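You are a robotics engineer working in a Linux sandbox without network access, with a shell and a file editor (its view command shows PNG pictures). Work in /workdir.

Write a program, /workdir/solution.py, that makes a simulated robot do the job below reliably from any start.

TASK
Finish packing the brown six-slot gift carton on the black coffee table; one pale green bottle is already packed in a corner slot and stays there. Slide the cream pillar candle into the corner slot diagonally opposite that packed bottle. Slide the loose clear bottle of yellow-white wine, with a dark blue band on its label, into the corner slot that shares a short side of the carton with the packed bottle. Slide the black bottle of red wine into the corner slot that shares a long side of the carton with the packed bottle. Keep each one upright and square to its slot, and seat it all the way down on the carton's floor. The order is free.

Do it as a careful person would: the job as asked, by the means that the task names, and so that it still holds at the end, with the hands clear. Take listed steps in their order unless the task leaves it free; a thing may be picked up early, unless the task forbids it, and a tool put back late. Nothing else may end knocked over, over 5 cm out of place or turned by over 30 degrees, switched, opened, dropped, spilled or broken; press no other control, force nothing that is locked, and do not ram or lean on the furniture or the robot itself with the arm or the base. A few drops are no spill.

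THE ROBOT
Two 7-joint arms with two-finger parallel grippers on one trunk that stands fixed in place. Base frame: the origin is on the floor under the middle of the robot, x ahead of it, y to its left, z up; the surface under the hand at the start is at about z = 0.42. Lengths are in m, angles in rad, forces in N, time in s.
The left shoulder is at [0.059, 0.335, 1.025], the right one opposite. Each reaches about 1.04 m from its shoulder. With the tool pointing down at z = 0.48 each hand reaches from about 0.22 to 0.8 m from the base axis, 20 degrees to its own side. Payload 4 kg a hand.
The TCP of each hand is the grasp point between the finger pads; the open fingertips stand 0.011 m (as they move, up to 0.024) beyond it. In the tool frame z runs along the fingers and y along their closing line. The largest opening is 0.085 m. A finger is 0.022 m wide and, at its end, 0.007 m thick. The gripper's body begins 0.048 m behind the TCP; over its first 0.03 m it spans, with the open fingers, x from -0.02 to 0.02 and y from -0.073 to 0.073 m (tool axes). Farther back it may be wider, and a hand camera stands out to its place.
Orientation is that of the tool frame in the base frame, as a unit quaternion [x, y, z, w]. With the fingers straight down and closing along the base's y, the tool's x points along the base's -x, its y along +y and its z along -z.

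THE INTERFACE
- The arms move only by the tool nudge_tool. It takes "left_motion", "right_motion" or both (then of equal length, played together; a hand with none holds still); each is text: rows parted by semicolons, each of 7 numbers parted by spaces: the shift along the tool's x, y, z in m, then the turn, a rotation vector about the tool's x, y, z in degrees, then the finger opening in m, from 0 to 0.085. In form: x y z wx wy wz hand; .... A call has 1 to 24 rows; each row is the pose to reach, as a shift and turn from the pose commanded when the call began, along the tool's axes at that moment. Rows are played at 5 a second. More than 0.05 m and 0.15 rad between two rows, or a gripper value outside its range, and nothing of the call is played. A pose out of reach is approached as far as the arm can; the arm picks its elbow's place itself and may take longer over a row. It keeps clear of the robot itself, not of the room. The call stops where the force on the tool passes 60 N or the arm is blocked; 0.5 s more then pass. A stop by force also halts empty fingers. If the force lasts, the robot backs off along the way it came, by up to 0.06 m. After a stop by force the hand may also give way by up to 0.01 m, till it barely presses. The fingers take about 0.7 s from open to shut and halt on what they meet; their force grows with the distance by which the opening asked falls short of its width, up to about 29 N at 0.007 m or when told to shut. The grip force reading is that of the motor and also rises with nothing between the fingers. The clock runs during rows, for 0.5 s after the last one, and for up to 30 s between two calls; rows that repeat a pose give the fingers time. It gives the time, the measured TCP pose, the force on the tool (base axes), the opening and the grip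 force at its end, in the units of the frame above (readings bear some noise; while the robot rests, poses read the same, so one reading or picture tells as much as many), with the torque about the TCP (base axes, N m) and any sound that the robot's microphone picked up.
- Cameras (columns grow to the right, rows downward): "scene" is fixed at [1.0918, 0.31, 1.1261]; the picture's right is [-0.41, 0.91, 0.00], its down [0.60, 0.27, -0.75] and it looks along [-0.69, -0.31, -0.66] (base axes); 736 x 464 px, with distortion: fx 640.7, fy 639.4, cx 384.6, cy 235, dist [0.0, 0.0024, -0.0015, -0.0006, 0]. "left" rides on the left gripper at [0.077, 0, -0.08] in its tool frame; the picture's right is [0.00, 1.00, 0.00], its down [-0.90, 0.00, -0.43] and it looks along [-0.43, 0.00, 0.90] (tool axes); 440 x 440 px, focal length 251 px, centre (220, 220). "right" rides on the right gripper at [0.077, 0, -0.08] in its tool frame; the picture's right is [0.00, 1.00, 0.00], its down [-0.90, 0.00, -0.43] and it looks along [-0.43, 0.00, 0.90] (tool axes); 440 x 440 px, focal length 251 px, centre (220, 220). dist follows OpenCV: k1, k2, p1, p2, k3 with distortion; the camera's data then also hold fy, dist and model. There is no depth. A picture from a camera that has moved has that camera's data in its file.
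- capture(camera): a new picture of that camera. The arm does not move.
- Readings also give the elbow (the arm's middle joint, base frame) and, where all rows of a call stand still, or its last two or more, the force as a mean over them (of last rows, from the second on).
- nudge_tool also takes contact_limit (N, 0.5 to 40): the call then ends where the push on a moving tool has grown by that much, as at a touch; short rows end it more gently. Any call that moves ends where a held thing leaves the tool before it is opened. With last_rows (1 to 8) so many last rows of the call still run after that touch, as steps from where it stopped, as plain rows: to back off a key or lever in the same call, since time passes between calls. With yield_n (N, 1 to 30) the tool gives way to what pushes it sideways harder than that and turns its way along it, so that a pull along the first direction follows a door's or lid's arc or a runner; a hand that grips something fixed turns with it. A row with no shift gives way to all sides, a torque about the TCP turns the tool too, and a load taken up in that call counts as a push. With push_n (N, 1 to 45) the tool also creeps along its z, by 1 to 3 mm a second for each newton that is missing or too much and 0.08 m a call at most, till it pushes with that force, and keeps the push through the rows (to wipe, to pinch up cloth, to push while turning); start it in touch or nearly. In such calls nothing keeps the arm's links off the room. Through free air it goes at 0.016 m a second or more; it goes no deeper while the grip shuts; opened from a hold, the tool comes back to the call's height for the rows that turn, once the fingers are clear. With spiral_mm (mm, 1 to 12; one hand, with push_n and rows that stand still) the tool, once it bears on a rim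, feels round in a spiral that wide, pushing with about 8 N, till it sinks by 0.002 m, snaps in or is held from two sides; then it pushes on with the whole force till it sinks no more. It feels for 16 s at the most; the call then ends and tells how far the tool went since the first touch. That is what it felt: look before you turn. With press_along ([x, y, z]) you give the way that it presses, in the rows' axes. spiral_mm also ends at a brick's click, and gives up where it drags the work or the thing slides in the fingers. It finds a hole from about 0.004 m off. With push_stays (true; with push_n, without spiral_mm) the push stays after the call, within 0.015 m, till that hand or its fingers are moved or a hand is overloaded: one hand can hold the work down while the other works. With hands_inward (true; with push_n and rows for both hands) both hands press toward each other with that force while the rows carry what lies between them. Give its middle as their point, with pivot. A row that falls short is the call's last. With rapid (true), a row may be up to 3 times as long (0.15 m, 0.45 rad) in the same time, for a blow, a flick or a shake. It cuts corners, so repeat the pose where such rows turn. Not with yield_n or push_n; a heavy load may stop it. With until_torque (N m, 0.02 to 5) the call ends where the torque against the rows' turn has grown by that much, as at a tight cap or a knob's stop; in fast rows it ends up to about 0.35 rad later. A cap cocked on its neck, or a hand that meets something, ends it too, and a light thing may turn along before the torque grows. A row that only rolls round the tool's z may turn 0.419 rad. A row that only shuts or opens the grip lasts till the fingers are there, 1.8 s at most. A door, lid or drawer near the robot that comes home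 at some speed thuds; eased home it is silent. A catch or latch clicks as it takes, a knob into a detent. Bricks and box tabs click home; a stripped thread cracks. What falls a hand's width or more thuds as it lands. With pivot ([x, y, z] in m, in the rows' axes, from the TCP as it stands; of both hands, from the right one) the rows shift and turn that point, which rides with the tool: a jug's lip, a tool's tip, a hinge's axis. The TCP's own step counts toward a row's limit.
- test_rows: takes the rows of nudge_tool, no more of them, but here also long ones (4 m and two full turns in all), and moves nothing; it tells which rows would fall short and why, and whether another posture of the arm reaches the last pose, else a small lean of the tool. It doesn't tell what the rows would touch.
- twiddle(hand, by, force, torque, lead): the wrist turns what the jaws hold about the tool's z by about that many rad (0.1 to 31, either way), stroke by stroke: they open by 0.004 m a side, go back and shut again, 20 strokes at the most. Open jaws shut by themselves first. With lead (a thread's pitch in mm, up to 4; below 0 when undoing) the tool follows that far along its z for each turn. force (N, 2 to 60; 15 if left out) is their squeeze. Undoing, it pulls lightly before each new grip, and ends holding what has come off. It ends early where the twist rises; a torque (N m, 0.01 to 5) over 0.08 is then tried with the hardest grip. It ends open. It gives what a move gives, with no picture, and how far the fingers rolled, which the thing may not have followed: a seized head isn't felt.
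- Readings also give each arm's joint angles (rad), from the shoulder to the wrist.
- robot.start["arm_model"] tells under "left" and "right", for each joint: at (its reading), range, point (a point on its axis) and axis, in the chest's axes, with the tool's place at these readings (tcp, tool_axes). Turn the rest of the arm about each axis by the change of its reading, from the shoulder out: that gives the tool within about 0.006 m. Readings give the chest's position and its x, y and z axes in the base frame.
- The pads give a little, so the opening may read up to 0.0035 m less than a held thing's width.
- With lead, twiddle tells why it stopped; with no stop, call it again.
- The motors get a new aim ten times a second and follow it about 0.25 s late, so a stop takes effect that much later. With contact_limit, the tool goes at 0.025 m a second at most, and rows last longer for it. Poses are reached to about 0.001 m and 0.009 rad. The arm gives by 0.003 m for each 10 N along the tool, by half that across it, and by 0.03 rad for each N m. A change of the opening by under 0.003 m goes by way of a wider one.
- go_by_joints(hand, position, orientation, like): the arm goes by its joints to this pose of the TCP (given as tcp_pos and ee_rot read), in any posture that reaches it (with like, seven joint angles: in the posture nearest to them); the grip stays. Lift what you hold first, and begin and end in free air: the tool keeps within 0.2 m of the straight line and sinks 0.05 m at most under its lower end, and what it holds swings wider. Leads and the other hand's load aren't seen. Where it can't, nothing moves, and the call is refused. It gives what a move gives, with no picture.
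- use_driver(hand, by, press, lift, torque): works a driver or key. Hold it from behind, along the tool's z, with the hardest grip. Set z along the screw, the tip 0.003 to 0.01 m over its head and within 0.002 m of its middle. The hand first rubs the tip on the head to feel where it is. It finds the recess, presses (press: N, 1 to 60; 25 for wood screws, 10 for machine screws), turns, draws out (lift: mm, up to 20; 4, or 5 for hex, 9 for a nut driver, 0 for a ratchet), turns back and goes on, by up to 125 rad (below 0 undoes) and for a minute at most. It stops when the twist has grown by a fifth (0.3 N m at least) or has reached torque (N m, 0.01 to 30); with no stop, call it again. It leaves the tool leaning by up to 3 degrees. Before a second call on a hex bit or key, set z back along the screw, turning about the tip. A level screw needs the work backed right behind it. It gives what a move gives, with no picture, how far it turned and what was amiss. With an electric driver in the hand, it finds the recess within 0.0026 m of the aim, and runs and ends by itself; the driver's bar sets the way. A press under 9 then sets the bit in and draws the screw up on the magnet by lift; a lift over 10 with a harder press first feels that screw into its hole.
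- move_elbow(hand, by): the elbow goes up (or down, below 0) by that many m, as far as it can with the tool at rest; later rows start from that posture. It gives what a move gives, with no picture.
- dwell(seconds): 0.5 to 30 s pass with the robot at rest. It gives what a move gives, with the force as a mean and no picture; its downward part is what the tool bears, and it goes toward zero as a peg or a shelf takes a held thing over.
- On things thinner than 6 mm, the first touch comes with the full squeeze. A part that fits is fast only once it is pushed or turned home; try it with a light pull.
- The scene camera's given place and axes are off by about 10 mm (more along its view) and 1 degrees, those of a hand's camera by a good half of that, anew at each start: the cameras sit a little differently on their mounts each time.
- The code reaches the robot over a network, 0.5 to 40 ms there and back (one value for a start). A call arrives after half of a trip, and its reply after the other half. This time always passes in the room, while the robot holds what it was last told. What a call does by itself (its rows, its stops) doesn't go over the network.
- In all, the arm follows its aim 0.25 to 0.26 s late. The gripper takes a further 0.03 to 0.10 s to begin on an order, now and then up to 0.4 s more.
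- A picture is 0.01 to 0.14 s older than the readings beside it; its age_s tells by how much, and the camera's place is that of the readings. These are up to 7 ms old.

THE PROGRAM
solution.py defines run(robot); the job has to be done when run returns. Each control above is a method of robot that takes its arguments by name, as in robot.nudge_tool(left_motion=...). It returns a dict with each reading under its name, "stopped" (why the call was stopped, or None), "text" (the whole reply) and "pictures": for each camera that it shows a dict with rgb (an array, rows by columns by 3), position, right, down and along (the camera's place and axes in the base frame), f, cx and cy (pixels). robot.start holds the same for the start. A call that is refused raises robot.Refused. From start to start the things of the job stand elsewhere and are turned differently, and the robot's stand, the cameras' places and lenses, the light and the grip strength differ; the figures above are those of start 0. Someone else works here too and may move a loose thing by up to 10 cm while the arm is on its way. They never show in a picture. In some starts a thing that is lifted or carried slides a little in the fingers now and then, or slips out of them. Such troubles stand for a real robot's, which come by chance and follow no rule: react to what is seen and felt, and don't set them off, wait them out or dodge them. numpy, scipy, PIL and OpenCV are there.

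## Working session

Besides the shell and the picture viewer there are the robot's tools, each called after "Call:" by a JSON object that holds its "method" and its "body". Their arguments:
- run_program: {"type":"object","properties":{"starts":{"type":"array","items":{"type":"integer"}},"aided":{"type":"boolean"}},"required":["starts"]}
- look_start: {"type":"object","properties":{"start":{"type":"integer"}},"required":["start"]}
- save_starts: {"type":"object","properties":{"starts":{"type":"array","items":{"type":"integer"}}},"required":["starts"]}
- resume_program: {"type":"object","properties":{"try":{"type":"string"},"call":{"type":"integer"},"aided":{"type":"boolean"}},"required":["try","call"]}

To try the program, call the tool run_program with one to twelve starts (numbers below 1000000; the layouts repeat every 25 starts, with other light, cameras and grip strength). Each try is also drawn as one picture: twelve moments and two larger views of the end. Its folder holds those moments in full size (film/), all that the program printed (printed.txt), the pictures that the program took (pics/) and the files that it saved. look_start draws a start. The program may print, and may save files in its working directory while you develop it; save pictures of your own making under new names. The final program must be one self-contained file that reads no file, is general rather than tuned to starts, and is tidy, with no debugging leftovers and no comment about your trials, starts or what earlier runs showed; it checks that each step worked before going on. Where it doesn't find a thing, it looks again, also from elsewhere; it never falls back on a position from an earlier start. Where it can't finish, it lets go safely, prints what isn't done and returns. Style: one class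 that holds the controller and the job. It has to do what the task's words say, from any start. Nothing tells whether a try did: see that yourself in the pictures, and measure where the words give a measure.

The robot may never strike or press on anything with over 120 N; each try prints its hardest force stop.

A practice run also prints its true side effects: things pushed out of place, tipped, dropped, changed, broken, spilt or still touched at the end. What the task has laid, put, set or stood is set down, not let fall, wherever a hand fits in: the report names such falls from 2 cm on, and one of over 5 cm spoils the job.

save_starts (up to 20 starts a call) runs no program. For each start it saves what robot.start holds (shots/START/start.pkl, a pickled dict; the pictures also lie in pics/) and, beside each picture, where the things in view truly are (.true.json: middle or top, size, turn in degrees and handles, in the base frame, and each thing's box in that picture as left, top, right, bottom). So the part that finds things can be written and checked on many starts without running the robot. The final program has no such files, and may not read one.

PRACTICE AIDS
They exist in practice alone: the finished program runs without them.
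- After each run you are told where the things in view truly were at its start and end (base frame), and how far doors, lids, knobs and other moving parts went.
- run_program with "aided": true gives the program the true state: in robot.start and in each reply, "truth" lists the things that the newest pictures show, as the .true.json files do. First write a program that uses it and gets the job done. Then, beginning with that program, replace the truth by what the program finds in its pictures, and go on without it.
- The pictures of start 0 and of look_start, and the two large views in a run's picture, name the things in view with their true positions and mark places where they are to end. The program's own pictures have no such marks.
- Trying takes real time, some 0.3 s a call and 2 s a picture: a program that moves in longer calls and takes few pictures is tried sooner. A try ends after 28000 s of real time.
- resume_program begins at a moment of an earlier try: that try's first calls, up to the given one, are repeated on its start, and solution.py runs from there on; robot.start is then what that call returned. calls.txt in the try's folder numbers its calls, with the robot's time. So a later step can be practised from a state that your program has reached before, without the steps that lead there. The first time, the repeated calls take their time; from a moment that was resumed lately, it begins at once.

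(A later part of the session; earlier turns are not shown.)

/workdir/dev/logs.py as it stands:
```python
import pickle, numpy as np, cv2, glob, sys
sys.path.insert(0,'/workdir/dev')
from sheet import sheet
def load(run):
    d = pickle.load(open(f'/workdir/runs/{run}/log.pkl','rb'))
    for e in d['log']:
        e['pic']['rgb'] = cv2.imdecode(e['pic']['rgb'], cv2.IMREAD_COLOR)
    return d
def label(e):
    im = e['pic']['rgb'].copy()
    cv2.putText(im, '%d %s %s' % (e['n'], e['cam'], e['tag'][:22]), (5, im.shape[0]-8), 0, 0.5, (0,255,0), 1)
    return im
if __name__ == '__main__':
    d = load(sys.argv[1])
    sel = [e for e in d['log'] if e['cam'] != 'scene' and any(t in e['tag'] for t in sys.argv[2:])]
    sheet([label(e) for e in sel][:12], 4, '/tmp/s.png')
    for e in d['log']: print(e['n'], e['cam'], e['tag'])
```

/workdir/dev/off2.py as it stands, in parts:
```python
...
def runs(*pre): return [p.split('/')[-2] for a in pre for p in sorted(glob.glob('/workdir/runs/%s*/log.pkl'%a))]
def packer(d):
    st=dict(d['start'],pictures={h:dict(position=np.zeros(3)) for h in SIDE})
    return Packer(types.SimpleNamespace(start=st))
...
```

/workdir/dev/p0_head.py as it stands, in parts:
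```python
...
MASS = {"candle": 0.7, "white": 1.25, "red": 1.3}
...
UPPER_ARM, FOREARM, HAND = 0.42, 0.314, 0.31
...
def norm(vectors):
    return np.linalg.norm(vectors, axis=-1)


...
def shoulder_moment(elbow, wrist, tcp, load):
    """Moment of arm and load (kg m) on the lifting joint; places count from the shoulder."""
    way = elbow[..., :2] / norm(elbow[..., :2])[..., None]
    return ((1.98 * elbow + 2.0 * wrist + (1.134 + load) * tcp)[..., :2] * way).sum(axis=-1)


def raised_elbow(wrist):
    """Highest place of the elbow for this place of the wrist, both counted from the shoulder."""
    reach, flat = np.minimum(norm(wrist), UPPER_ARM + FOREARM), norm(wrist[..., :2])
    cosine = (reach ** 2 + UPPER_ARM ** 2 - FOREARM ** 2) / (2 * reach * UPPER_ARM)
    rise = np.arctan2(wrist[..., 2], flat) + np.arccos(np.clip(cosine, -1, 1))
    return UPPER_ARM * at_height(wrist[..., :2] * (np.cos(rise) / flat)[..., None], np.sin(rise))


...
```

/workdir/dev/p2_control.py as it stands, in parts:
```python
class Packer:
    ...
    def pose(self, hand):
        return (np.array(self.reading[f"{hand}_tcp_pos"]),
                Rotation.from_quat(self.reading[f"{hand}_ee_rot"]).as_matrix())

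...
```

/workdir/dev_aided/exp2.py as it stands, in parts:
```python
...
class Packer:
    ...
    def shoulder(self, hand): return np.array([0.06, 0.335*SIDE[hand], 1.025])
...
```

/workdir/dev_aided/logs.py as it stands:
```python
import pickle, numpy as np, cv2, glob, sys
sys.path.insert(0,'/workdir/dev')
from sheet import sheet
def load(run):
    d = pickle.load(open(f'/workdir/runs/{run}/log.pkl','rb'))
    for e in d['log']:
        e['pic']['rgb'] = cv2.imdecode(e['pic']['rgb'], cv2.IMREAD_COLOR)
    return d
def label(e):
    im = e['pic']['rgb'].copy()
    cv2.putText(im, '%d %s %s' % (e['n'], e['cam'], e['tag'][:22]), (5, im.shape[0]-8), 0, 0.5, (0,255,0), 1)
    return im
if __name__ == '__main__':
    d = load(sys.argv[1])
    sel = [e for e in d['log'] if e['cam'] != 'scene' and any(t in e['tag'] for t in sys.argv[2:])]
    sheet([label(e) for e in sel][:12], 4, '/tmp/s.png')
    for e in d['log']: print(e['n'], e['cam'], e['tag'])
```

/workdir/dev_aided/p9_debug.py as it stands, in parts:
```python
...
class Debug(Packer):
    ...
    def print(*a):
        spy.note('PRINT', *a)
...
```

```bash
cd /workdir && for s in 29 39; do echo == $s; awk '/LEG white/{p=1} p' runs/013_start$s/trace.txt | grep -v "tour<\|capture\|steps farther" | sed -e 's/ T \[[^]]*\]//' | cut -c1-235 | head -62; done
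```

```text
== 29
LEG white right tilt 40 pick 32 place 102 cost 16.20 from [0.78  0.114] spot None {'red': [0.387, 0.156], 'white': [0.78, 0.114], 'candle': [0.675, 0.12]} [ 0.5901 -0.1119  1.5707]
50 t94.6 R travel<pick<attempt [0.569, -0.0178, 0.9204] h32 t-0.0 r-0.4 F [0.6, -0.3, 0.4] g 0.0853 q [0.6, 0.8, 0.1, 1.1, -0.1, 1.3, 0.1] 
51 t97.1 R travel<pick<attempt [0.7808, 0.1135, 0.9192] h32 t40.0 r-0.0 F [1.1, 0.0, 0.1] g 0.0853 q [0.6, 1.0, 0.1, 0.9, -0.2, 0.5, 0.1] 
54 test every row is in reach
55 t100.4 R pick<attempt [0.7812, 0.1137, 0.7616] h32 t40.0 r-0.0 F [0.0, -0.1, 0.0] g 0.0853 q [0.6, 1.2, 0.1, 1.0, -0.2, 0.3, 0.2] 
56 t103.5 R ease_shoulder<pick<attempt [0.7814, 0.1139, 0.7623] h32 t40.0 r-0.0 F [0.0, 0.7, -0.7] g 0.0853 q [0.8, 1.3, 0.7, 1.0, -1.3, 0.5, 0.8] 
57 t105.0 R ease_shoulder<pick<attempt [0.7811, 0.1139, 0.762] h32 t40.0 r-0.0 F [0.0, -0.2, -0.3] g 0.0853 q [0.9, 1.4, 1.0, 1.0, -1.6, 0.7, 0.8] 
58 t106.2 R ease_shoulder<pick<attempt [0.7813, 0.1139, 0.7622] h32 t40.0 r-0.0 F [0.7, -0.9, -0.1] g 0.0853 q [1.0, 1.5, 1.3, 1.0, -1.8, 0.8, 0.8] 
59 t107.4 R ease_shoulder<pick<attempt [0.7813, 0.1139, 0.7619] h32 t39.9 r-0.0 F [0.1, -0.6, 0.8] g 0.0853 q [1.0, 1.5, 1.4, 1.0, -1.9, 0.9, 0.8] 
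60 t108.6 R ease_shoulder<pick<attempt [0.7814, 0.1135, 0.7624] h32 t40.0 r-0.0 F [-0.3, 0.6, -0.5] g 0.0853 q [1.0, 1.6, 1.6, 1.0, -2.1, 1.0, 0.7] 
61 t109.8 R ease_shoulder<pick<attempt [0.7813, 0.1134, 0.7622] h32 t40.0 r-0.0 F [0.0, -0.4, -0.6] g 0.0853 q [1.0, 1.7, 1.8, 1.0, -2.2, 1.1, 0.6] 
64 t114.6 R feel<pick<attempt [0.781, 0.1121, 0.6876] h32 t40.0 r-0.0 F [-0.3, 0.1, -1.0] g 0.0853 q [1.0, 1.8, 1.8, 1.0, -2.3, 1.0, 0.6] 
65 t116.0 R set_fingers<pick<attempt [0.7806, 0.1124, 0.6872] h32 t40.0 r0.0 F [-0.08, 0.31, -0.06] g 0.0293 q [1.0, 1.8, 1.8, 1.0, -2.3, 1.0, 0.6] 
66 t118.6 R rise<pick<attempt [0.7715, 0.0964, 0.6888] h32 t37.6 r1.1 F [-0.8, -0.5, -4.9] g 0.0293 q [1.0, 1.8, 1.8, 1.0, -2.2, 1.1, 0.7] stopped in row 8 (right hand): the arm was blocked; the commanded pose
        true [0.77, 0.093, 0.569] tilt 3 foot 0.419 slid 3
PRINT Trouble: stopped in row 8 (right hand): the arm was blocked; the commanded pose is now the measured one.
67 t119.6 R wrench<bears<put_back [0.7712, 0.0965, 0.6888] h32 t37.6 r1.1 F [0.03, 0.1, -3.96] g 0.0293 q [1.0, 1.8, 1.8, 1.0, -2.2, 1.1, 0.7] 
        true [0.77, 0.093, 0.569] tilt 3 foot 0.419 slid 3
68 t121.0 R set_fingers<let_go<put_back [0.7706, 0.0956, 0.6894] h32 t37.1 r1.2 F [0.0, -0.14, -0.39] g 0.0847 q [1.0, 1.8, 1.8, 1.0, -2.2, 1.1, 0.6] 
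        true [0.766, 0.087, 0.568] tilt 0 foot 0.42 slid 2
69 t123.6 R rise<let_go<put_back [0.7703, 0.0958, 0.7499] h32 t36.9 r0.2 F [-0.7, 0.2, -1.0] g 0.0847 q [1.0, 1.7, 1.8, 1.1, -2.2, 1.2, 0.6] 
70 t125.3 R rise<let_go<put_back [0.77, 0.097, 0.8606] h32 t36.4 r0.4 F [0.3, 0.2, 0.3] g 0.0847 q [1.0, 1.5, 1.9, 1.0, -2.1, 1.3, 0.6] 
85 t150.5 R park<make_way<tour [0.4183, -0.5807, 0.9787] h-0 t0.2 r0.1 F [-0.1, -0.4, 0.3] g 0.0847 q [-0.2, 0.4, 0.6, 1.6, -0.3, 1.2, 0.9] 
LEG white right tilt 40 pick 31 place 102 cost 15.45 from [0.765 0.087] spot None {'red': [0.387, 0.156], 'white': [0.765, 0.087], 'candle': [0.675, 0.12]} [ 0.59   -0.1117  1.5711]
98 t175.9 L park<make_way<travel [0.4202, 0.58, 0.9803] h0 t0.0 r0.0 F [0.2, -0.4, -0.3] g 0.0851 q [-0.6, 0.4, 0.1, 1.6, -0.0, 1.2, 0.6] 
99 t180.0 R travel<pick<attempt [0.575, -0.0276, 0.9193] h31 t-0.4 r-0.2 F [0.5, 0.9, 0.0] g 0.0847 q [0.7, 0.8, 0.4, 1.1, -0.3, 1.3, 0.2] 
100 t182.4 R travel<pick<attempt [0.7664, 0.0867, 0.9203] h31 t39.8 r0.1 F [-0.9, -0.3, -0.5] g 0.0847 q [0.6, 0.9, 0.2, 1.1, -0.4, 0.5, 0.3] 
103 test every row is in reach
104 t185.5 R pick<attempt [0.7653, 0.0872, 0.7615] h31 t40.1 r-0.1 F [0.5, 0.0, -0.4] g 0.0847 q [0.6, 1.1, 0.1, 1.1, -0.4, 0.2, 0.3] 
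105 t188.5 R ease_shoulder<pick<attempt [0.7653, 0.0869, 0.7619] h31 t40.1 r-0.0 F [-0.2, 0.3, -0.8] g 0.0847 q [0.8, 1.2, 0.7, 1.2, -1.5, 0.5, 1.0] 
106 t189.9 R ease_shoulder<pick<attempt [0.7651, 0.0871, 0.7619] h31 t40.1 r-0.1 F [0.2, 0.7, -0.1] g 0.0847 q [0.9, 1.3, 1.0, 1.2, -1.7, 0.7, 1.0] 
107 t191.0 R ease_shoulder<pick<attempt [0.7654, 0.0867, 0.7622] h31 t40.2 r-0.1 F [-0.1, 0.8, 0.8] g 0.0847 q [1.0, 1.4, 1.2, 1.2, -1.8, 0.8, 1.0] 
108 t192.2 R ease_shoulder<pick<attempt [0.7654, 0.0867, 0.7621] h31 t40.1 r-0.1 F [-0.1, -0.8, -0.3] g 0.0847 q [1.0, 1.5, 1.4, 1.2, -1.9, 0.9, 0.9] 
109 t193.4 R ease_shoulder<pick<attempt [0.7653, 0.0869, 0.7624] h31 t40.1 r-0.1 F [-0.5, -0.8, 0.5] g 0.0847 q [1.0, 1.6, 1.5, 1.2, -2.1, 1.0, 0.8] 
110 t194.5 R ease_shoulder<pick<attempt [0.7655, 0.0864, 0.7618] h31 t40.1 r-0.1 F [0.4, -0.6, -0.1] g 0.0847 q [1.0, 1.7, 1.7, 1.2, -2.2, 1.1, 0.8] 
113 t199.4 R feel<pick<attempt [0.765, 0.0862, 0.6878] h31 t40.2 r-0.1 F [-0.1, -1.5, -0.3] g 0.0847 q [1.0, 1.8, 1.7, 1.1, -2.3, 1.0, 0.8] 
114 t201.5 R set_fingers<pick<attempt [0.7653, 0.0867, 0.6873] h31 t40.1 r-0.1 F [-0.7, 0.52, 0.0] g 0.0297 q [1.0, 1.8, 1.7, 1.1, -2.3, 1.0, 0.8] 
115 t204.4 R rise<pick<attempt [0.7653, 0.0883, 0.7382] h31 t39.9 r-0.1 F [0.3, 0.6, -11.7] g 0.0297 q [1.0, 1.7, 1.7, 1.2, -2.2, 1.1, 0.7] 
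        true [0.766, 0.089, 0.619] tilt 0 foot 0.471 slid -0
116 t205.4 R wrench<bears<check_lifted [0.7658, 0.0876, 0.7379] h31 t39.9 r-0.1 F [0.02, 0.13, -12.41] g 0.0297 q [1.0, 1.7, 1.7, 1.2, -2.2, 1.1, 0.7] 
        true [0.767, 0.088, 0.619] tilt 0 foot 0.471 slid -0
117 t206.5 R check_lifted<pick<attempt [0.7657, 0.0876, 0.7378] h31 t39.9 r-0.1 F [0.04, -0.01, -12.1] g 0.0297 q [1.0, 1.7, 1.7, 1.2, -2.2, 1.1, 0.7] 
        true [0.767, 0.088, 0.619] tilt 0 foot 0.471 slid -1
119 t209.4 R rise<pick<attempt [0.7608, 0.0795, 0.898] h31 t32.7 r2.6 F [0.4, -0.4, -12.4] g 0.0291 q [1.0, 1.5, 1.9, 1.0, -1.9, 1.4, 0.5] stopped in row 12 (right hand): the arm was blocked; the commanded pos
        true [0.759, 0.073, 0.779] tilt 3 foot 0.628 slid 3
PRINT Trouble: stopped in row 12 (right hand): the arm was blocked; the commanded pose is now the measured one.
120 t210.4 R wrench<bears<put_back [0.754, 0.0721, 0.8446] h31 t29.1 r4.5 F [0.21, 0.0, -12.34] g 0.0291 q [1.0, 1.5, 1.9, 1.0, -1.9, 1.4, 0.5] 
        true [0.748, 0.057, 0.723] tilt 7 foot 0.57 slid 7
122 t211.5 R wrench<bears<put_back [0.7504, 0.0661, 0.8202] h31 t27.1 r5.4 F [-0.1, -0.12, -12.53] g 0.0291 q [1.0, 1.6, 1.9, 1.0, -1.9, 1.4, 0.5] 
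        true [0.742, 0.048, 0.7] tilt 9 foot 0.546 slid 7
PRINT Not done: the pillar candle is not in its slot.
PRINT Not done: the white wine bottle is not in its slot.
PRINT Not done: the red wine bottle is not in its slot.
== 39
LEG white right tilt 50 pick 39 place 103 cost 16.42 from [0.729 0.201] spot None {'red': [0.381, -0.096], 'white': [0.729, 0.201]} [ 0.59   -0.2111  1.5707]
82 t145.4 R travel<pick<attempt [0.5268, 0.0403, 0.9195] h38 t0.1 r0.1 F [0.7, 0.5, -0.3] g 0.0851 q [0.7, 0.8, 0.0, 1.1, -0.0, 1.3, 0.0] 
83 t148.0 R travel<pick<attempt [0.732, 0.2013, 0.9195] h39 t49.9 r0.0 F [0.6, -0.7, -0.4] g 0.0851 q [0.7, 1.0, 0.0, 1.1, -0.1, 0.2, 0.1] 
86 test every row is in reach
87 t151.0 R pick<attempt [0.7296, 0.2045, 0.7604] h39 t50.0 r-0.0 F [-0.3, -0.4, -0.7] g 0.0851 q [0.7, 1.2, -0.0, 1.1, -0.1, -0.1, 0.1] 
88 t155.0 R ease_shoulder<pick<attempt [0.7296, 0.2045, 0.7601] h38 t50.0 r0.0 F [0.3, 0.2, -0.6] g 0.0851 q [0.4, 1.3, -0.6, 1.1, -1.1, -0.3, 1.6] 
89 t156.4 R ease_shoulder<pick<attempt [0.7296, 0.2046, 0.7597] h39 t49.9 r0.0 F [-0.7, -0.3, 0.4] g 0.0851 q [0.3, 1.4, -0.9, 1.1, -1.1, -0.5, 1.8] 
90 t157.6 R ease_shoulder<pick<attempt [0.7296, 0.2045, 0.7599] h39 t50.0 r-0.0 F [0.8, -0.1, 1.1] g 0.0851 q [0.3, 1.5, -1.1, 1.1, -1.0, -0.6, 2.0] 
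91 t158.8 R ease_shoulder<pick<attempt [0.7295, 0.2046, 0.7599] h39 t50.0 r-0.0 F [0.4, 0.4, -0.9] g 0.0851 q [0.2, 1.6, -1.3, 1.1, -0.9, -0.7, 2.1] 
92 t159.9 R ease_shoulder<pick<attempt [0.7294, 0.2047, 0.7599] h39 t50.0 r-0.0 F [-0.5, 0.7, 0.1] g 0.0851 q [0.2, 1.7, -1.5, 1.1, -0.8, -0.8, 2.2] 
93 t161.1 R ease_shoulder<pick<attempt [0.7292, 0.2048, 0.7595] h39 t49.9 r0.0 F [0.1, -0.7, 1.3] g 0.0851 q [0.2, 1.8, -1.7, 1.1, -0.7, -0.9, 2.3] 
96 t162.8 R pick<attempt [0.7276, 0.2029, 0.7617] h39 t50.0 r-0.0 F [-0.6, -0.4, 0.5] g 0.0851 q [0.2, 1.8, -1.7, 1.1, -0.7, -0.9, 2.3] 
97 t166.4 R feel<pick<attempt [0.7274, 0.2014, 0.6874] h39 t50.0 r0.1 F [-0.2, -1.1, -0.3] g 0.0851 q [0.2, 1.9, -1.6, 1.1, -0.6, -0.8, 2.2] 
98 t167.7 R set_fingers<pick<attempt [0.7272, 0.2014, 0.6873] h39 t50.0 r-0.0 F [-0.06, -0.04, 0.23] g 0.0294 q [0.2, 1.9, -1.6, 1.1, -0.6, -0.8, 2.2] 
99 t170.3 R rise<pick<attempt [0.7117, 0.1978, 0.6887] h39 t47.3 r-1.2 F [-2.1, -3.1, -8.3] g 0.0294 q [0.2, 1.9, -1.7, 1.1, -0.7, -0.9, 2.3] stopped in row 8 (right hand): the arm was blocked; the commanded pose
        true [0.708, 0.198, 0.57] tilt 3 foot 0.42 slid 1
PRINT Trouble: stopped in row 8 (right hand): the arm was blocked; the commanded pose is now the measured one.
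100 t171.3 R wrench<bears<put_back [0.7113, 0.1981, 0.6887] h39 t47.4 r-1.4 F [0.09, 0.16, -10.33] g 0.0294 q [0.2, 1.9, -1.7, 1.1, -0.7, -0.9, 2.3] 
        true [0.708, 0.199, 0.57] tilt 3 foot 0.42 slid 1
101 t174.5 R feel<lower<set_down [0.7261, 0.2042, 0.6895] h39 t50.1 r-1.0 F [-0.9, -1.2, -2.3] g 0.0294 q [0.2, 1.9, -1.6, 1.1, -0.6, -0.8, 2.2] stopped in row 11 (right hand): the force on the tool changed by as mu
        true [0.719, 0.202, 0.57] tilt 5 foot 0.419 slid 3
102 t175.4 R lower<set_down<stand [0.7258, 0.2055, 0.6892] h39 t50.0 r-0.6 F [-3.1, 0.3, 0.6] g 0.0294 q [0.2, 1.9, -1.6, 1.1, -0.6, -0.8, 2.2] 
        true [0.719, 0.203, 0.57] tilt 5 foot 0.419 slid 3
103 t176.4 R wrench<bears<lower [0.7257, 0.2054, 0.6892] h39 t50.0 r-0.6 F [-2.67, 0.27, 1.44] g 0.0294 q [0.2, 1.9, -1.6, 1.1, -0.6, -0.8, 2.2] 
        true [0.719, 0.203, 0.57] tilt 5 foot 0.419 slid 3
104 t177.7 R set_fingers<let_go<set_down [0.7263, 0.205, 0.6873] h39 t50.0 r0.1 F [-0.48, 0.13, 0.27] g 0.0846 q [0.2, 1.9, -1.6, 1.1, -0.6, -0.8, 2.2] 
        true [0.707, 0.197, 0.568] tilt 0 foot 0.42 slid 0
105 t180.1 R rise<let_go<set_down [0.7261, 0.2051, 0.7467] h39 t50.0 r0.1 F [-0.4, 0.9, 0.3] g 0.0846 q [0.2, 1.8, -1.7, 1.1, -0.7, -0.9, 2.3] 
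106 t181.8 R rise<let_go<set_down [0.7244, 0.2063, 0.8603] h39 t50.0 r0.1 F [0.1, 0.7, -0.4] g 0.0846 q [0.2, 1.6, -1.7, 1.1, -0.9, -1.0, 2.3] 
121 t215.0 R park<make_way<tour [0.4199, -0.5784, 0.9792] h-0 t0.1 r-0.1 F [1.0, -0.1, 0.4] g 0.0846 q [-0.2, 0.4, 0.6, 1.6, -0.3, 1.2, 0.9] 
LEG white right tilt 40 pick 39 place 93 cost 15.53 from [0.708 0.195] spot None {'red': [0.381, -0.096], 'white': [0.708, 0.195]} [ 0.5904 -0.2104  1.5707]
134 t238.7 L park<make_way<travel [0.4217, 0.5782, 0.9771] h-0 t-0.1 r0.2 F [-0.2, 0.2, -0.1] g 0.0852 q [-0.3, 0.4, 0.4, 1.6, -0.2, 1.2, 0.8] 
135 t242.9 R travel<pick<attempt [0.5214, 0.0474, 0.9178] h39 t-0.3 r0.0 F [0.0, 0.5, 0.2] g 0.0846 q [0.8, 0.8, 0.3, 1.1, -0.2, 1.3, 0.1] 
136 t245.4 R travel<pick<attempt [0.7075, 0.193, 0.9176] h39 t40.0 r0.1 F [0.3, 0.0, -0.6] g 0.0846 q [0.8, 0.9, 0.2, 1.0, -0.4, 0.5, 0.2] 
139 test every row is in reach
140 t248.5 R pick<attempt [0.7072, 0.1942, 0.7623] h39 t40.0 r0.1 F [-0.1, 0.2, 0.5] g 0.0846 q [0.7, 1.2, 0.1, 1.1, -0.4, 0.2, 0.3] 
141 t251.4 R ease_shoulder<pick<attempt [0.7072, 0.1939, 0.7623] h39 t39.9 r-0.0 F [0.1, -0.5, 0.4] g 0.0846 q [1.0, 1.2, 0.7, 1.1, -1.4, 0.5, 0.9] 
142 t252.8 R ease_shoulder<pick<attempt [0.7077, 0.194, 0.7626] h39 t40.1 r0.1 F [0.5, -0.1, -0.5] g 0.0846 q [1.1, 1.3, 1.0, 1.1, -1.7, 0.7, 0.9] 
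143 t254.1 R ease_shoulder<pick<attempt [0.7076, 0.194, 0.7624] h39 t40.0 r0.0 F [-0.5, 0.0, 0.4] g 0.0846 q [1.1, 1.5, 1.3, 1.1, -1.8, 0.8, 0.9] 
144 t255.2 R ease_shoulder<pick<attempt [0.7076, 0.194, 0.762] h39 t39.9 r-0.0 F [-0.6, -0.3, 0.5] g 0.0846 q [1.2, 1.5, 1.5, 1.1, -2.0, 1.0, 0.8] 
145 t256.4 R ease_shoulder<pick<attempt [0.7078, 0.194, 0.7623] h39 t40.0 r0.1 F [0.5, 0.5, 0.5] g 0.0846 q [1.2, 1.6, 1.6, 1.1, -2.1, 1.1, 0.7] 
146 t257.5 R ease_shoulder<pick<attempt [0.7079, 0.194, 0.7624] h39 t40.0 r0.1 F [-0.1, 0.8, 0.3] g 0.0846 q [1.1, 1.7, 1.8, 1.1, -2.2, 1.2, 0.7] 
149 t259.3 R pick<attempt [0.7072, 0.1954, 0.7627] h39 t40.0 r0.1 F [0.0, -0.3, -0.7] g 0.0846 q [1.1, 1.7, 1.8, 1.1, -2.2, 1.2, 0.7] 
150 t263.0 R feel<pick<attempt [0.7064, 0.197, 0.6873] h39 t40.0 r0.1 F [0.0, -0.1, -0.7] g 0.0846 q [1.1, 1.8, 1.8, 1.1, -2.3, 1.0, 0.7] 
151 t264.4 R set_fingers<pick<attempt [0.7065, 0.1968, 0.6875] h39 t40.0 r-0.0 F [0.29, 0.04, -0.02] g 0.0293 q [1.1, 1.8, 1.8, 1.1, -2.3, 1.0, 0.7] 
152 t267.0 R rise<pick<attempt [0.697, 0.1779, 0.6892] h40 t36.8 r1.3 F [-0.4, 0.7, -10.5] g 0.0293 q [1.2, 1.8, 1.8, 1.1, -2.3, 1.1, 0.7] stopped in row 8 (right hand): the arm was blocked; the commanded pose
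        true [0.695, 0.173, 0.57] tilt 3 foot 0.419 slid 3
PRINT Trouble: stopped in row 8 (right hand): the arm was blocked; the commanded pose is now the measured one.
153 t269.8 R rise<bring_over<put_back [0.6897, 0.1607, 0.8417] h39 t29.4 r3.2 F [-1.5, 0.5, -12.4] g 0.0293 q [1.1, 1.6, 2.0, 1.0, -2.0, 1.4, 0.5] stopped in row 12 (right hand): the arm was blocked; the commanded pos
        true [0.678, 0.142, 0.724] tilt 11 foot 0.568 slid 6
PRINT Trouble: stopped in row 12 (right hand): the arm was blocked; the commanded pose is now the measured one.
154 t271.1 R rise<bring_over<put_back [0.6748, 0.135, 0.7622] h40 t21.3 r3.6 F [-0.1, 2.0, -13.2] g 0.0293 q [1.1, 1.7, 2.0, 1.0, -2.0, 1.5, 0.5] stopped in row 4 (right hand): the arm was blocked; the commanded pose
        true [0.656, 0.11, 0.647] tilt 15 foot 0.49 slid 5
PRINT Trouble: stopped in row 4 (right hand): the arm was blocked; the commanded pose is now the measured one.
155 t272.8 R rise<bring_over<put_back [0.6587, 0.1091, 0.7513] h40 t13.8 r2.4 F [-1.4, -0.8, -13.9] g 0.0293 q [1.0, 1.7, 2.0, 0.9, -2.0, 1.6, 0.5] stopped in row 6 (right hand): the arm was blocked; the commanded pose
        true [0.629, 0.078, 0.639] tilt 21 foot 0.482 slid 2
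PRINT Trouble: stopped in row 6 (right hand): the arm was blocked; the commanded pose is now the measured one.
156 t276.2 R feel<lower<free_hands [0.6601, 0.1058, 0.6918] h40 t36.1 r0.0 F [0.3, 0.8, -8.5] g 0.0293 q [1.2, 1.9, 1.8, 1.4, -2.4, 1.3, 0.9] stopped in row 15 (right hand): the force on the tool changed by as mu
        true [0.668, 0.113, 0.571] tilt 5 foot 0.419 slid 5
157 t277.1 R lower<free_hands<attempt [0.6605, 0.1063, 0.6917] h40 t35.9 r0.1 F [-0.6, 0.4, -5.7] g 0.0293 q [1.2, 1.9, 1.8, 1.4, -2.4, 1.3, 0.9] 
        true [0.668, 0.113, 0.57] tilt 5 foot 0.419 slid 5
158 t278.2 R wrench<bears<lower [0.6603, 0.1061, 0.6917] h40 t35.9 r0.1 F [-0.14, 0.71, -4.36] g 0.0293 q [1.2, 1.9, 1.8, 1.4, -2.4, 1.3, 0.9] 
```

View /workdir/runs/013_start39/film.png

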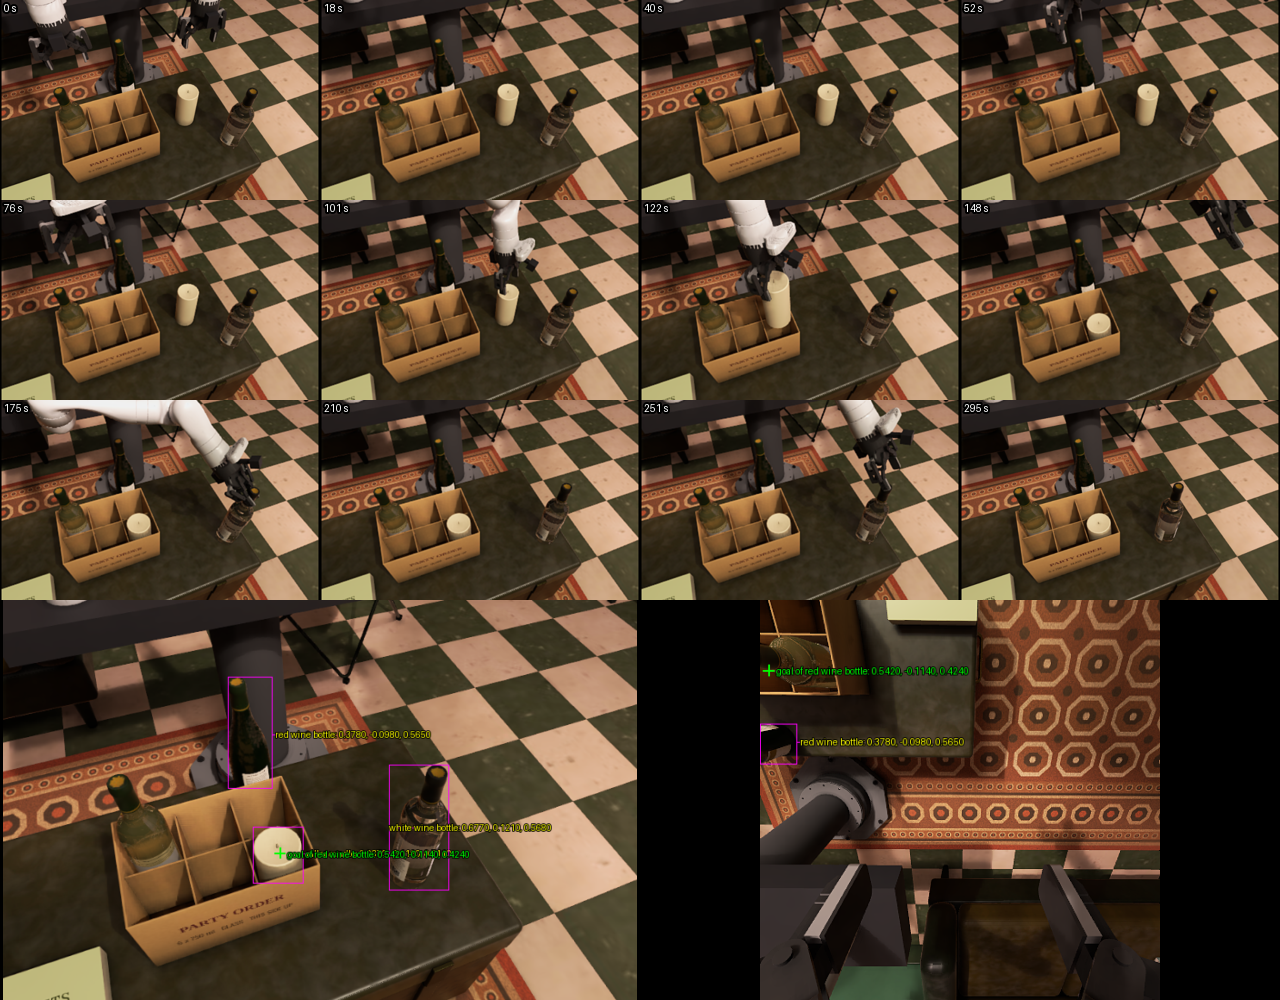

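```bash
cd /workdir && cat > /tmp/t14.py <<'EOF'
exec(open('/workdir/dev/off2.py').read())
for run in runs('011','013'):
    d=pickle.load(open('/workdir/runs/%s/log.pkl'%run,'rb')); P=packer(d)
    for e in d['log']:
        if not e['leg'] or not e['tag'].startswith(('pick','check_l','insert')): continue
        h=e['cam']; P.reading=e['reading']; place,axes=P.pose(h); el=np.array(P.reading[h+'_elbow'])
        arm=np.array([el,place-HAND*axes[:,2],place])-P.shoulder[h]
        m=shoulder_moment(*arm,MASS[e['leg']['name']]); m0=shoulder_moment(raised_elbow(arm[1]),arm[1],arm[2],MASS[e['leg']['name']])
        if max(m,m0)>3.45 and (place[2]<0.8 or e['held'][h]): print(run,e['n'],e['tag'][:12],e['leg']['name'],'tilt %.0f'%np.degrees(e['leg']['tilt']),'reach %.3f z %.2f elbow z %.2f  m %.2f (raised %.2f)'%(norm(arm[2][:2]),place[2],el[2],m,m0),np.round(P.reading[h+'_joint angles'],1))
EOF
python3 /tmp/t14.py; grep -c ease_sh runs/011_start11/trace.txt;  awk '/LEG white/{p=1} p' runs/013_start50/trace.txt | grep -v "tour<\|capture\|steps farther\|ease_sh" | sed -e 's/ T \[[^]]*\]//' | cut -c1-200 | head -50; tail -12 runs/013_start39/trace.txt | cut -c1-220
```

```text
011_start11 95 pick<attempt white tilt 50 reach 0.826 z 0.76 elbow z 0.96  m 3.52 (raised 3.90) [-0.3  1.7 -1.6  1.3 -0.7 -1.   2.2]
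011_start11 101 check_lifted white tilt 50 reach 0.826 z 0.74 elbow z 0.94  m 3.53 (raised 3.92) [-0.3  1.8 -1.6  1.2 -0.7 -0.9  2.2]
011_start11 105 check_lifted white tilt 50 reach 0.826 z 1.02 elbow z 1.12  m 3.61 (raised 3.73) [-0.2  1.4 -1.8  1.1 -1.1 -1.2  2.4]
011_start36 95 pick<attempt white tilt 50 reach 0.827 z 0.76 elbow z 0.96  m 3.53 (raised 3.91) [-0.3  1.7 -1.6  1.3 -0.7 -0.9  2.2]
011_start36 101 check_lifted white tilt 50 reach 0.827 z 0.74 elbow z 0.95  m 3.53 (raised 3.92) [-0.3  1.8 -1.6  1.3 -0.7 -0.9  2.2]
011_start36 105 check_lifted white tilt 50 reach 0.827 z 1.02 elbow z 1.13  m 3.58 (raised 3.73) [-0.2  1.3 -1.8  1.1 -1.1 -1.2  2.4]
011_start4 59 pick<attempt white tilt 50 reach 0.754 z 0.76 elbow z 1.20  m 3.42 (raised 3.55) [ 0.7  1.1  0.6  1.6  0.6 -0.5 -1.1]
011_start4 65 check_lifted white tilt 50 reach 0.754 z 0.74 elbow z 1.18  m 3.43 (raised 3.57) [ 0.7  1.2  0.6  1.6  0.6 -0.6 -1. ]
011_start4 108 pick<attempt white tilt 40 reach 0.748 z 0.76 elbow z 1.20  m 3.42 (raised 3.59) [-0.1  1.2 -0.7  1.5  1.9  0.5 -1.4]
011_start4 149 pick<attempt white tilt 60 reach 0.742 z 0.76 elbow z 1.10  m 3.11 (raised 3.46) [-0.3  1.4 -0.9  1.7  2.8  0.9 -2. ]
011_start4 155 check_lifted white tilt 60 reach 0.741 z 0.74 elbow z 1.08  m 3.13 (raised 3.47) [-0.3  1.4 -0.9  1.7  2.9  0.9 -2. ]
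013_start29 63 pick<attempt white tilt 40 reach 0.850 z 0.76 elbow z 0.96  m 3.89 (raised 4.10) [ 1.   1.7  1.8  1.  -2.2  1.1  0.6]
013_start29 112 pick<attempt white tilt 40 reach 0.822 z 0.76 elbow z 0.98  m 3.69 (raised 3.96) [ 1.   1.7  1.7  1.2 -2.2  1.1  0.8]
013_start29 118 check_lifted white tilt 40 reach 0.823 z 0.74 elbow z 0.96  m 3.69 (raised 3.98) [ 1.   1.7  1.7  1.2 -2.2  1.1  0.7]
013_start39 95 pick<attempt white tilt 50 reach 0.861 z 0.76 elbow z 0.95  m 3.77 (raised 4.08) [ 0.2  1.8 -1.7  1.1 -0.7 -0.9  2.3]
013_start39 148 pick<attempt white tilt 40 reach 0.837 z 0.76 elbow z 0.96  m 3.79 (raised 4.04) [ 1.1  1.7  1.8  1.1 -2.2  1.2  0.7]
013_start50 129 pick<attempt white tilt 50 reach 0.876 z 0.77 elbow z 0.94  m 3.89 (raised 4.15) [ 0.3  1.8 -1.8  1.  -0.7 -0.9  2.4]
013_start50 178 pick<attempt white tilt 40 reach 0.848 z 0.76 elbow z 0.96  m 3.88 (raised 4.10) [ 1.2  1.7  1.8  1.  -2.2  1.1  0.6]
013_start50 227 pick<attempt white tilt 40 reach 0.825 z 0.76 elbow z 0.97  m 3.71 (raised 3.97) [ 1.2  1.7  1.7  1.2 -2.2  1.1  0.7]
013_start50 233 check_lifted white tilt 40 reach 0.824 z 0.73 elbow z 0.95  m 3.70 (raised 3.99) [ 1.2  1.7  1.7  1.2 -2.2  1.1  0.7]
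6
LEG white right tilt 50 pick 42 place -60 cost 15.67 from [0.717 0.246] spot [0.401 0.073] {'white': [0.717, 0.246]} [ 0.6266 -0.06    1.5709]
115 t207.6 L park<make_way<travel [0.4206, 0.5801, 0.9772] h0 t-0.1 r0.2 F [0.5, 0.3, -0.3] g 0.0852 q [-0.6, 0.4, -0.0, 1.6, 0.0, 1.2, 0.6] 
116 t211.9 R travel<pick<attempt [0.5089, 0.0611, 0.9212] h42 t-0.0 r0.1 F [0.4, 0.5, -0.9] g 0.0852 q [0.8, 0.8, 0.2, 1.1, -0.1, 1.3, 0.1] 
117 t214.4 R travel<pick<attempt [0.7181, 0.2462, 0.9197] h41 t50.0 r0.0 F [-0.2, -0.5, 0.0] g 0.0852 q [0.7, 1.0, 0.1, 1.0, -0.2, 0.3, 0.2] 
120 test every row is in reach
121 t217.6 R pick<attempt [0.7151, 0.2462, 0.7651] h41 t50.1 r-0.1 F [-0.6, 0.0, 0.2] g 0.0852 q [0.7, 1.2, -0.0, 1.1, -0.2, -0.0, 0.2] 
130 t233.0 R feel<pick<attempt [0.7157, 0.2454, 0.6873] h41 t50.1 r-0.0 F [0.1, 0.4, 0.2] g 0.0852 q [0.3, 1.9, -1.7, 1.0, -0.6, -0.8, 2.3] 
131 t234.5 R set_fingers<pick<attempt [0.7158, 0.2452, 0.6873] h41 t50.1 r-0.0 F [0.15, -0.1, -0.05] g 0.0295 q [0.3, 1.9, -1.7, 1.0, -0.6, -0.8, 2.3] 
132 t237.2 R rise<pick<attempt [0.7012, 0.2402, 0.689] h41 t47.4 r-1.0 F [-1.1, -1.9, -5.0] g 0.0295 q [0.3, 1.9, -1.8, 1.0, -0.7, -0.9, 2.4] stopped in row 8 (right hand): the arm was blocked; the co
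        true [0.697, 0.239, 0.57] tilt 3 foot 0.42 slid 2
PRINT Trouble: stopped in row 8 (right hand): the arm was blocked; the commanded pose is now the measured one.
133 t238.2 R wrench<bears<put_back [0.7009, 0.2397, 0.689] h41 t47.4 r-1.1 F [-0.41, -0.33, -4.02] g 0.0295 q [0.3, 1.9, -1.8, 1.0, -0.7, -0.9, 2.4] 
        true [0.697, 0.239, 0.57] tilt 3 foot 0.42 slid 2
134 t239.5 R set_fingers<let_go<put_back [0.7006, 0.2395, 0.689] h41 t47.4 r-1.0 F [-0.27, 0.23, -0.43] g 0.0852 q [0.3, 1.9, -1.8, 1.0, -0.7, -0.9, 2.4] 
        true [0.689, 0.236, 0.568] tilt 0 foot 0.42 slid 2
135 t241.7 R rise<let_go<put_back [0.6999, 0.2392, 0.7494] h41 t47.4 r0.0 F [-0.2, 0.1, -0.1] g 0.0852 q [0.3, 1.8, -1.8, 1.1, -0.7, -1.0, 2.4] 
136 t243.4 R rise<let_go<put_back [0.6994, 0.2383, 0.8603] h41 t47.1 r0.0 F [0.6, -0.2, -1.5] g 0.0852 q [0.3, 1.6, -1.9, 1.1, -0.9, -1.1, 2.4] 
151 t277.2 R park<make_way<tour [0.4186, -0.5785, 0.9792] h0 t0.2 r-0.3 F [-0.1, 0.5, -0.4] g 0.0852 q [-0.1, 0.4, 0.7, 1.6, -0.3, 1.2, 0.9] 
LEG white right tilt 40 pick 42 place 26 cost 16.72 from [0.687 0.237] spot None {'white': [0.687, 0.237]} [ 0.6268 -0.0598  1.5713]
164 t301.7 L park<make_way<travel [0.4179, 0.5802, 0.9772] h-0 t0.1 r-0.0 F [0.0, 0.0, 0.6] g 0.0852 q [-0.4, 0.4, 0.2, 1.6, -0.1, 1.1, 0.7] 
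165 t305.9 R travel<pick<attempt [0.5048, 0.0711, 0.9169] h42 t-0.0 r0.1 F [0.6, 0.7, 0.3] g 0.0852 q [0.9, 0.8, 0.3, 1.1, -0.2, 1.3, 0.2] 
166 t308.2 R travel<pick<attempt [0.6882, 0.2362, 0.9196] h42 t39.9 r0.0 F [0.3, -0.4, -0.5] g 0.0852 q [0.8, 1.0, 0.3, 0.9, -0.4, 0.6, 0.2] 
169 test every row is in reach
170 t311.4 R pick<attempt [0.6881, 0.2357, 0.7614] h42 t39.9 r0.2 F [-0.5, -0.8, -1.0] g 0.0852 q [0.8, 1.2, 0.2, 1.0, -0.4, 0.3, 0.3] 
179 t324.9 R feel<pick<attempt [0.6875, 0.2346, 0.6874] h43 t39.9 r0.1 F [-0.5, 0.1, 0.0] g 0.0852 q [1.2, 1.8, 1.8, 1.0, -2.3, 1.0, 0.6] 
180 t326.2 R set_fingers<pick<attempt [0.6878, 0.2347, 0.6881] h42 t39.8 r-0.2 F [0.01, -0.21, 0.59] g 0.0295 q [1.2, 1.8, 1.8, 1.0, -2.3, 1.0, 0.6] 
181 t328.8 R rise<pick<attempt [0.6819, 0.2211, 0.6895] h42 t37.6 r0.8 F [-1.8, 0.0, -5.3] g 0.0289 q [1.2, 1.8, 1.8, 1.0, -2.3, 1.1, 0.6] stopped in row 8 (right hand): the arm was blocked; the comma
        true [0.681, 0.218, 0.569] tilt 2 foot 0.419 slid 2
PRINT Trouble: stopped in row 8 (right hand): the arm was blocked; the commanded pose is now the measured one.
182 t329.9 R wrench<bears<put_back [0.6818, 0.2203, 0.6893] h42 t37.8 r0.7 F [0.24, -0.12, -4.01] g 0.0289 q [1.2, 1.8, 1.8, 1.0, -2.3, 1.1, 0.6] 
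        true [0.681, 0.218, 0.569] tilt 2 foot 0.419 slid 2
183 t331.2 R set_fingers<let_go<put_back [0.6812, 0.2205, 0.6904] h42 t37.3 r1.1 F [0.11, -0.14, -0.22] g 0.0855 q [1.2, 1.8, 1.8, 1.0, -2.2, 1.1, 0.6] 
        true [0.679, 0.212, 0.568] tilt 0 foot 0.42 slid 2
184 t333.3 R rise<let_go<put_back [0.6806, 0.2205, 0.7512] h43 t36.7 r0.3 F [-0.3, -0.3, 0.3] g 0.0855 q [1.2, 1.7, 1.8, 1.0, -2.2, 1.2, 0.6] 
185 t335.2 R rise<let_go<put_back [0.6812, 0.2212, 0.8598] h43 t36.8 r0.3 F [-0.4, 0.6, 0.0] g 0.0855 q [1.2, 1.6, 1.9, 1.0, -2.1, 1.3, 0.6] 
200 t360.4 R park<make_way<tour [0.4205, -0.582, 0.9775] h0 t0.1 r-0.1 F [0.4, 0.7, -0.2] g 0.0855 q [-0.1, 0.4, 0.7, 1.6, -0.3, 1.2, 0.9] 
LEG white right tilt 40 pick 42 place 26 cost 16.15 from [0.678 0.213] spot None {'white': [0.678, 0.213]} [ 0.6267 -0.0598  1.5714]
213 t384.8 L park<make_way<travel [0.4176, 0.5809, 0.9788] h0 t0.3 r0.0 F [0.2, -0.3, -0.1] g 0.0852 q [-0.3, 0.4, 0.4, 1.6, -0.2, 1.2, 0.8] 
214 t388.9 R travel<pick<attempt [0.5097, 0.0642, 0.9192] h41 t-0.4 r-0.0 F [0.4, 0.7, -1.1] g 0.0855 q [0.9, 0.8, 0.3, 1.1, -0.2, 1.3, 0.2] 
215 t391.3 R travel<pick<attempt [0.678, 0.2144, 0.9189] h42 t40.0 r-0.3 F [0.2, 0.9, -0.2] g 0.0855 q [0.8, 0.9, 0.2, 1.1, -0.4, 0.5, 0.3] 
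218 test every row is in reach
219 t394.4 R pick<attempt [0.6764, 0.2125, 0.7626] h42 t40.2 r0.3 F [-0.2, 0.8, 1.0] g 0.0855 q [0.8, 1.1, 0.1, 1.1, -0.4, 0.2, 0.3] 
228 t408.2 R feel<pick<attempt [0.6773, 0.2118, 0.6873] h42 t40.0 r0.1 F [0.4, -0.1, -0.4] g 0.0855 q [1.2, 1.8, 1.7, 1.1, -2.3, 1.0, 0.8] 
229 t410.3 R set_fingers<pick<attempt [0.6776, 0.2115, 0.687] h42 t40.0 r0.1 F [0.45, -0.32, -0.19] g 0.0292 q [1.2, 1.8, 1.7, 1.1, -2.3, 1.0, 0.8] 
230 t412.4 R rise<pick<attempt [0.6768, 0.2108, 0.7356] h42 t39.7 r0.1 F [-0.2, -0.4, -11.1] g 0.0292 q [1.2, 1.7, 1.7, 1.2, -2.2, 1.1, 0.7] 
        true [0.678, 0.212, 0.617] tilt 0 foot 0.468 slid 1
231 t413.4 R wrench<bears<check_lifted [0.6769, 0.2109, 0.7347] h42 t39.7 r0.1 F [-0.11, 0.02, -12.15] g 0.0292 q [1.2, 1.7, 1.7, 1.2, -2.2, 1.1, 0.7] 
        true [0.678, 0.212, 0.616] tilt 0 foot 0.468 slid -0
232 t414.5 R check_lifted<pick<attempt [0.6769, 0.2109, 0.7347] h42 t39.7 r0.1 F [-0.14, -0.36, -12.31] g 0.0292 q [1.2, 1.7, 1.7, 1.2, -2.2, 1.1, 0.7] 
        true [0.678, 0.212, 0.616] tilt 0 foot 0.468 slid -0
        true [0.668, 0.113, 0.57] tilt 5 foot 0.419 slid 5
159 t280.3 R set_fingers<let_go<free_hands [0.6604, 0.105, 0.6926] h40 t36.4 r-0.1 F [-0.03, 0.35, -1.31] T [-0.02, -0.01, 0.01] g 0.0853 q [1.2, 1.9, 1.8, 1.4, -2.4, 1.3, 0.9] 
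        true [0.677, 0.121, 0.568] tilt 0 foot 0.42 slid 5
160 t282.4 R rise<let_go<free_hands [0.6602, 0.1054, 0.7507] h40 t36.4 r-0.1 F [0.1, 0.6, 0.2] T [0.02, 0.02, 0.0] g 0.0853 q [1.2, 1.8, 1.9, 1.5, -2.3, 1.4, 0.9] 
161 t284.2 R rise<let_go<free_hands [0.6604, 0.1052, 0.8595] h40 t36.5 r-0.1 F [-0.4, -0.3, 0.2] T [-0.01, -0.01, 0.0] g 0.0853 q [1.2, 1.6, 2.0, 1.4, -2.2, 1.5, 0.8] 
162 t286.5 R straighten<tour<survey [0.5425, 0.0194, 0.9207] h36 t0.1 r0.1 F [0.0, 1.0, 1.4] T [0.01, 0.03, 0.03] g 0.0853 q [1.1, 1.2, 1.7, 1.1, -1.3, 1.8, 0.7] 
PRINT Trouble: it found no way there; nothing moved.
164 t291.5 R straighten<park<attempt [0.543, 0.0194, 0.9197] h36 t0.0 r0.0 F [-0.2, 0.9, 0.5] T [0.01, 0.02, 0.03] g 0.0853 q [0.6, 0.8, 0.0, 1.1, -0.0, 1.3, 0.0] 
165 t295.4 R park<attempt [0.4184, -0.5808, 0.9834] h0 t0.1 r0.1 F [0.0, 0.1, 0.0] T [0.01, 0.02, 0.01] g 0.0853 q [-0.3, 0.4, 0.4, 1.6, -0.1, 1.2, 0.8] 
PRINT The pillar candle stands in its slot.
PRINT Not done: the white wine bottle is not in its slot.
PRINT Not done: the red wine bottle is not in its slot.
```

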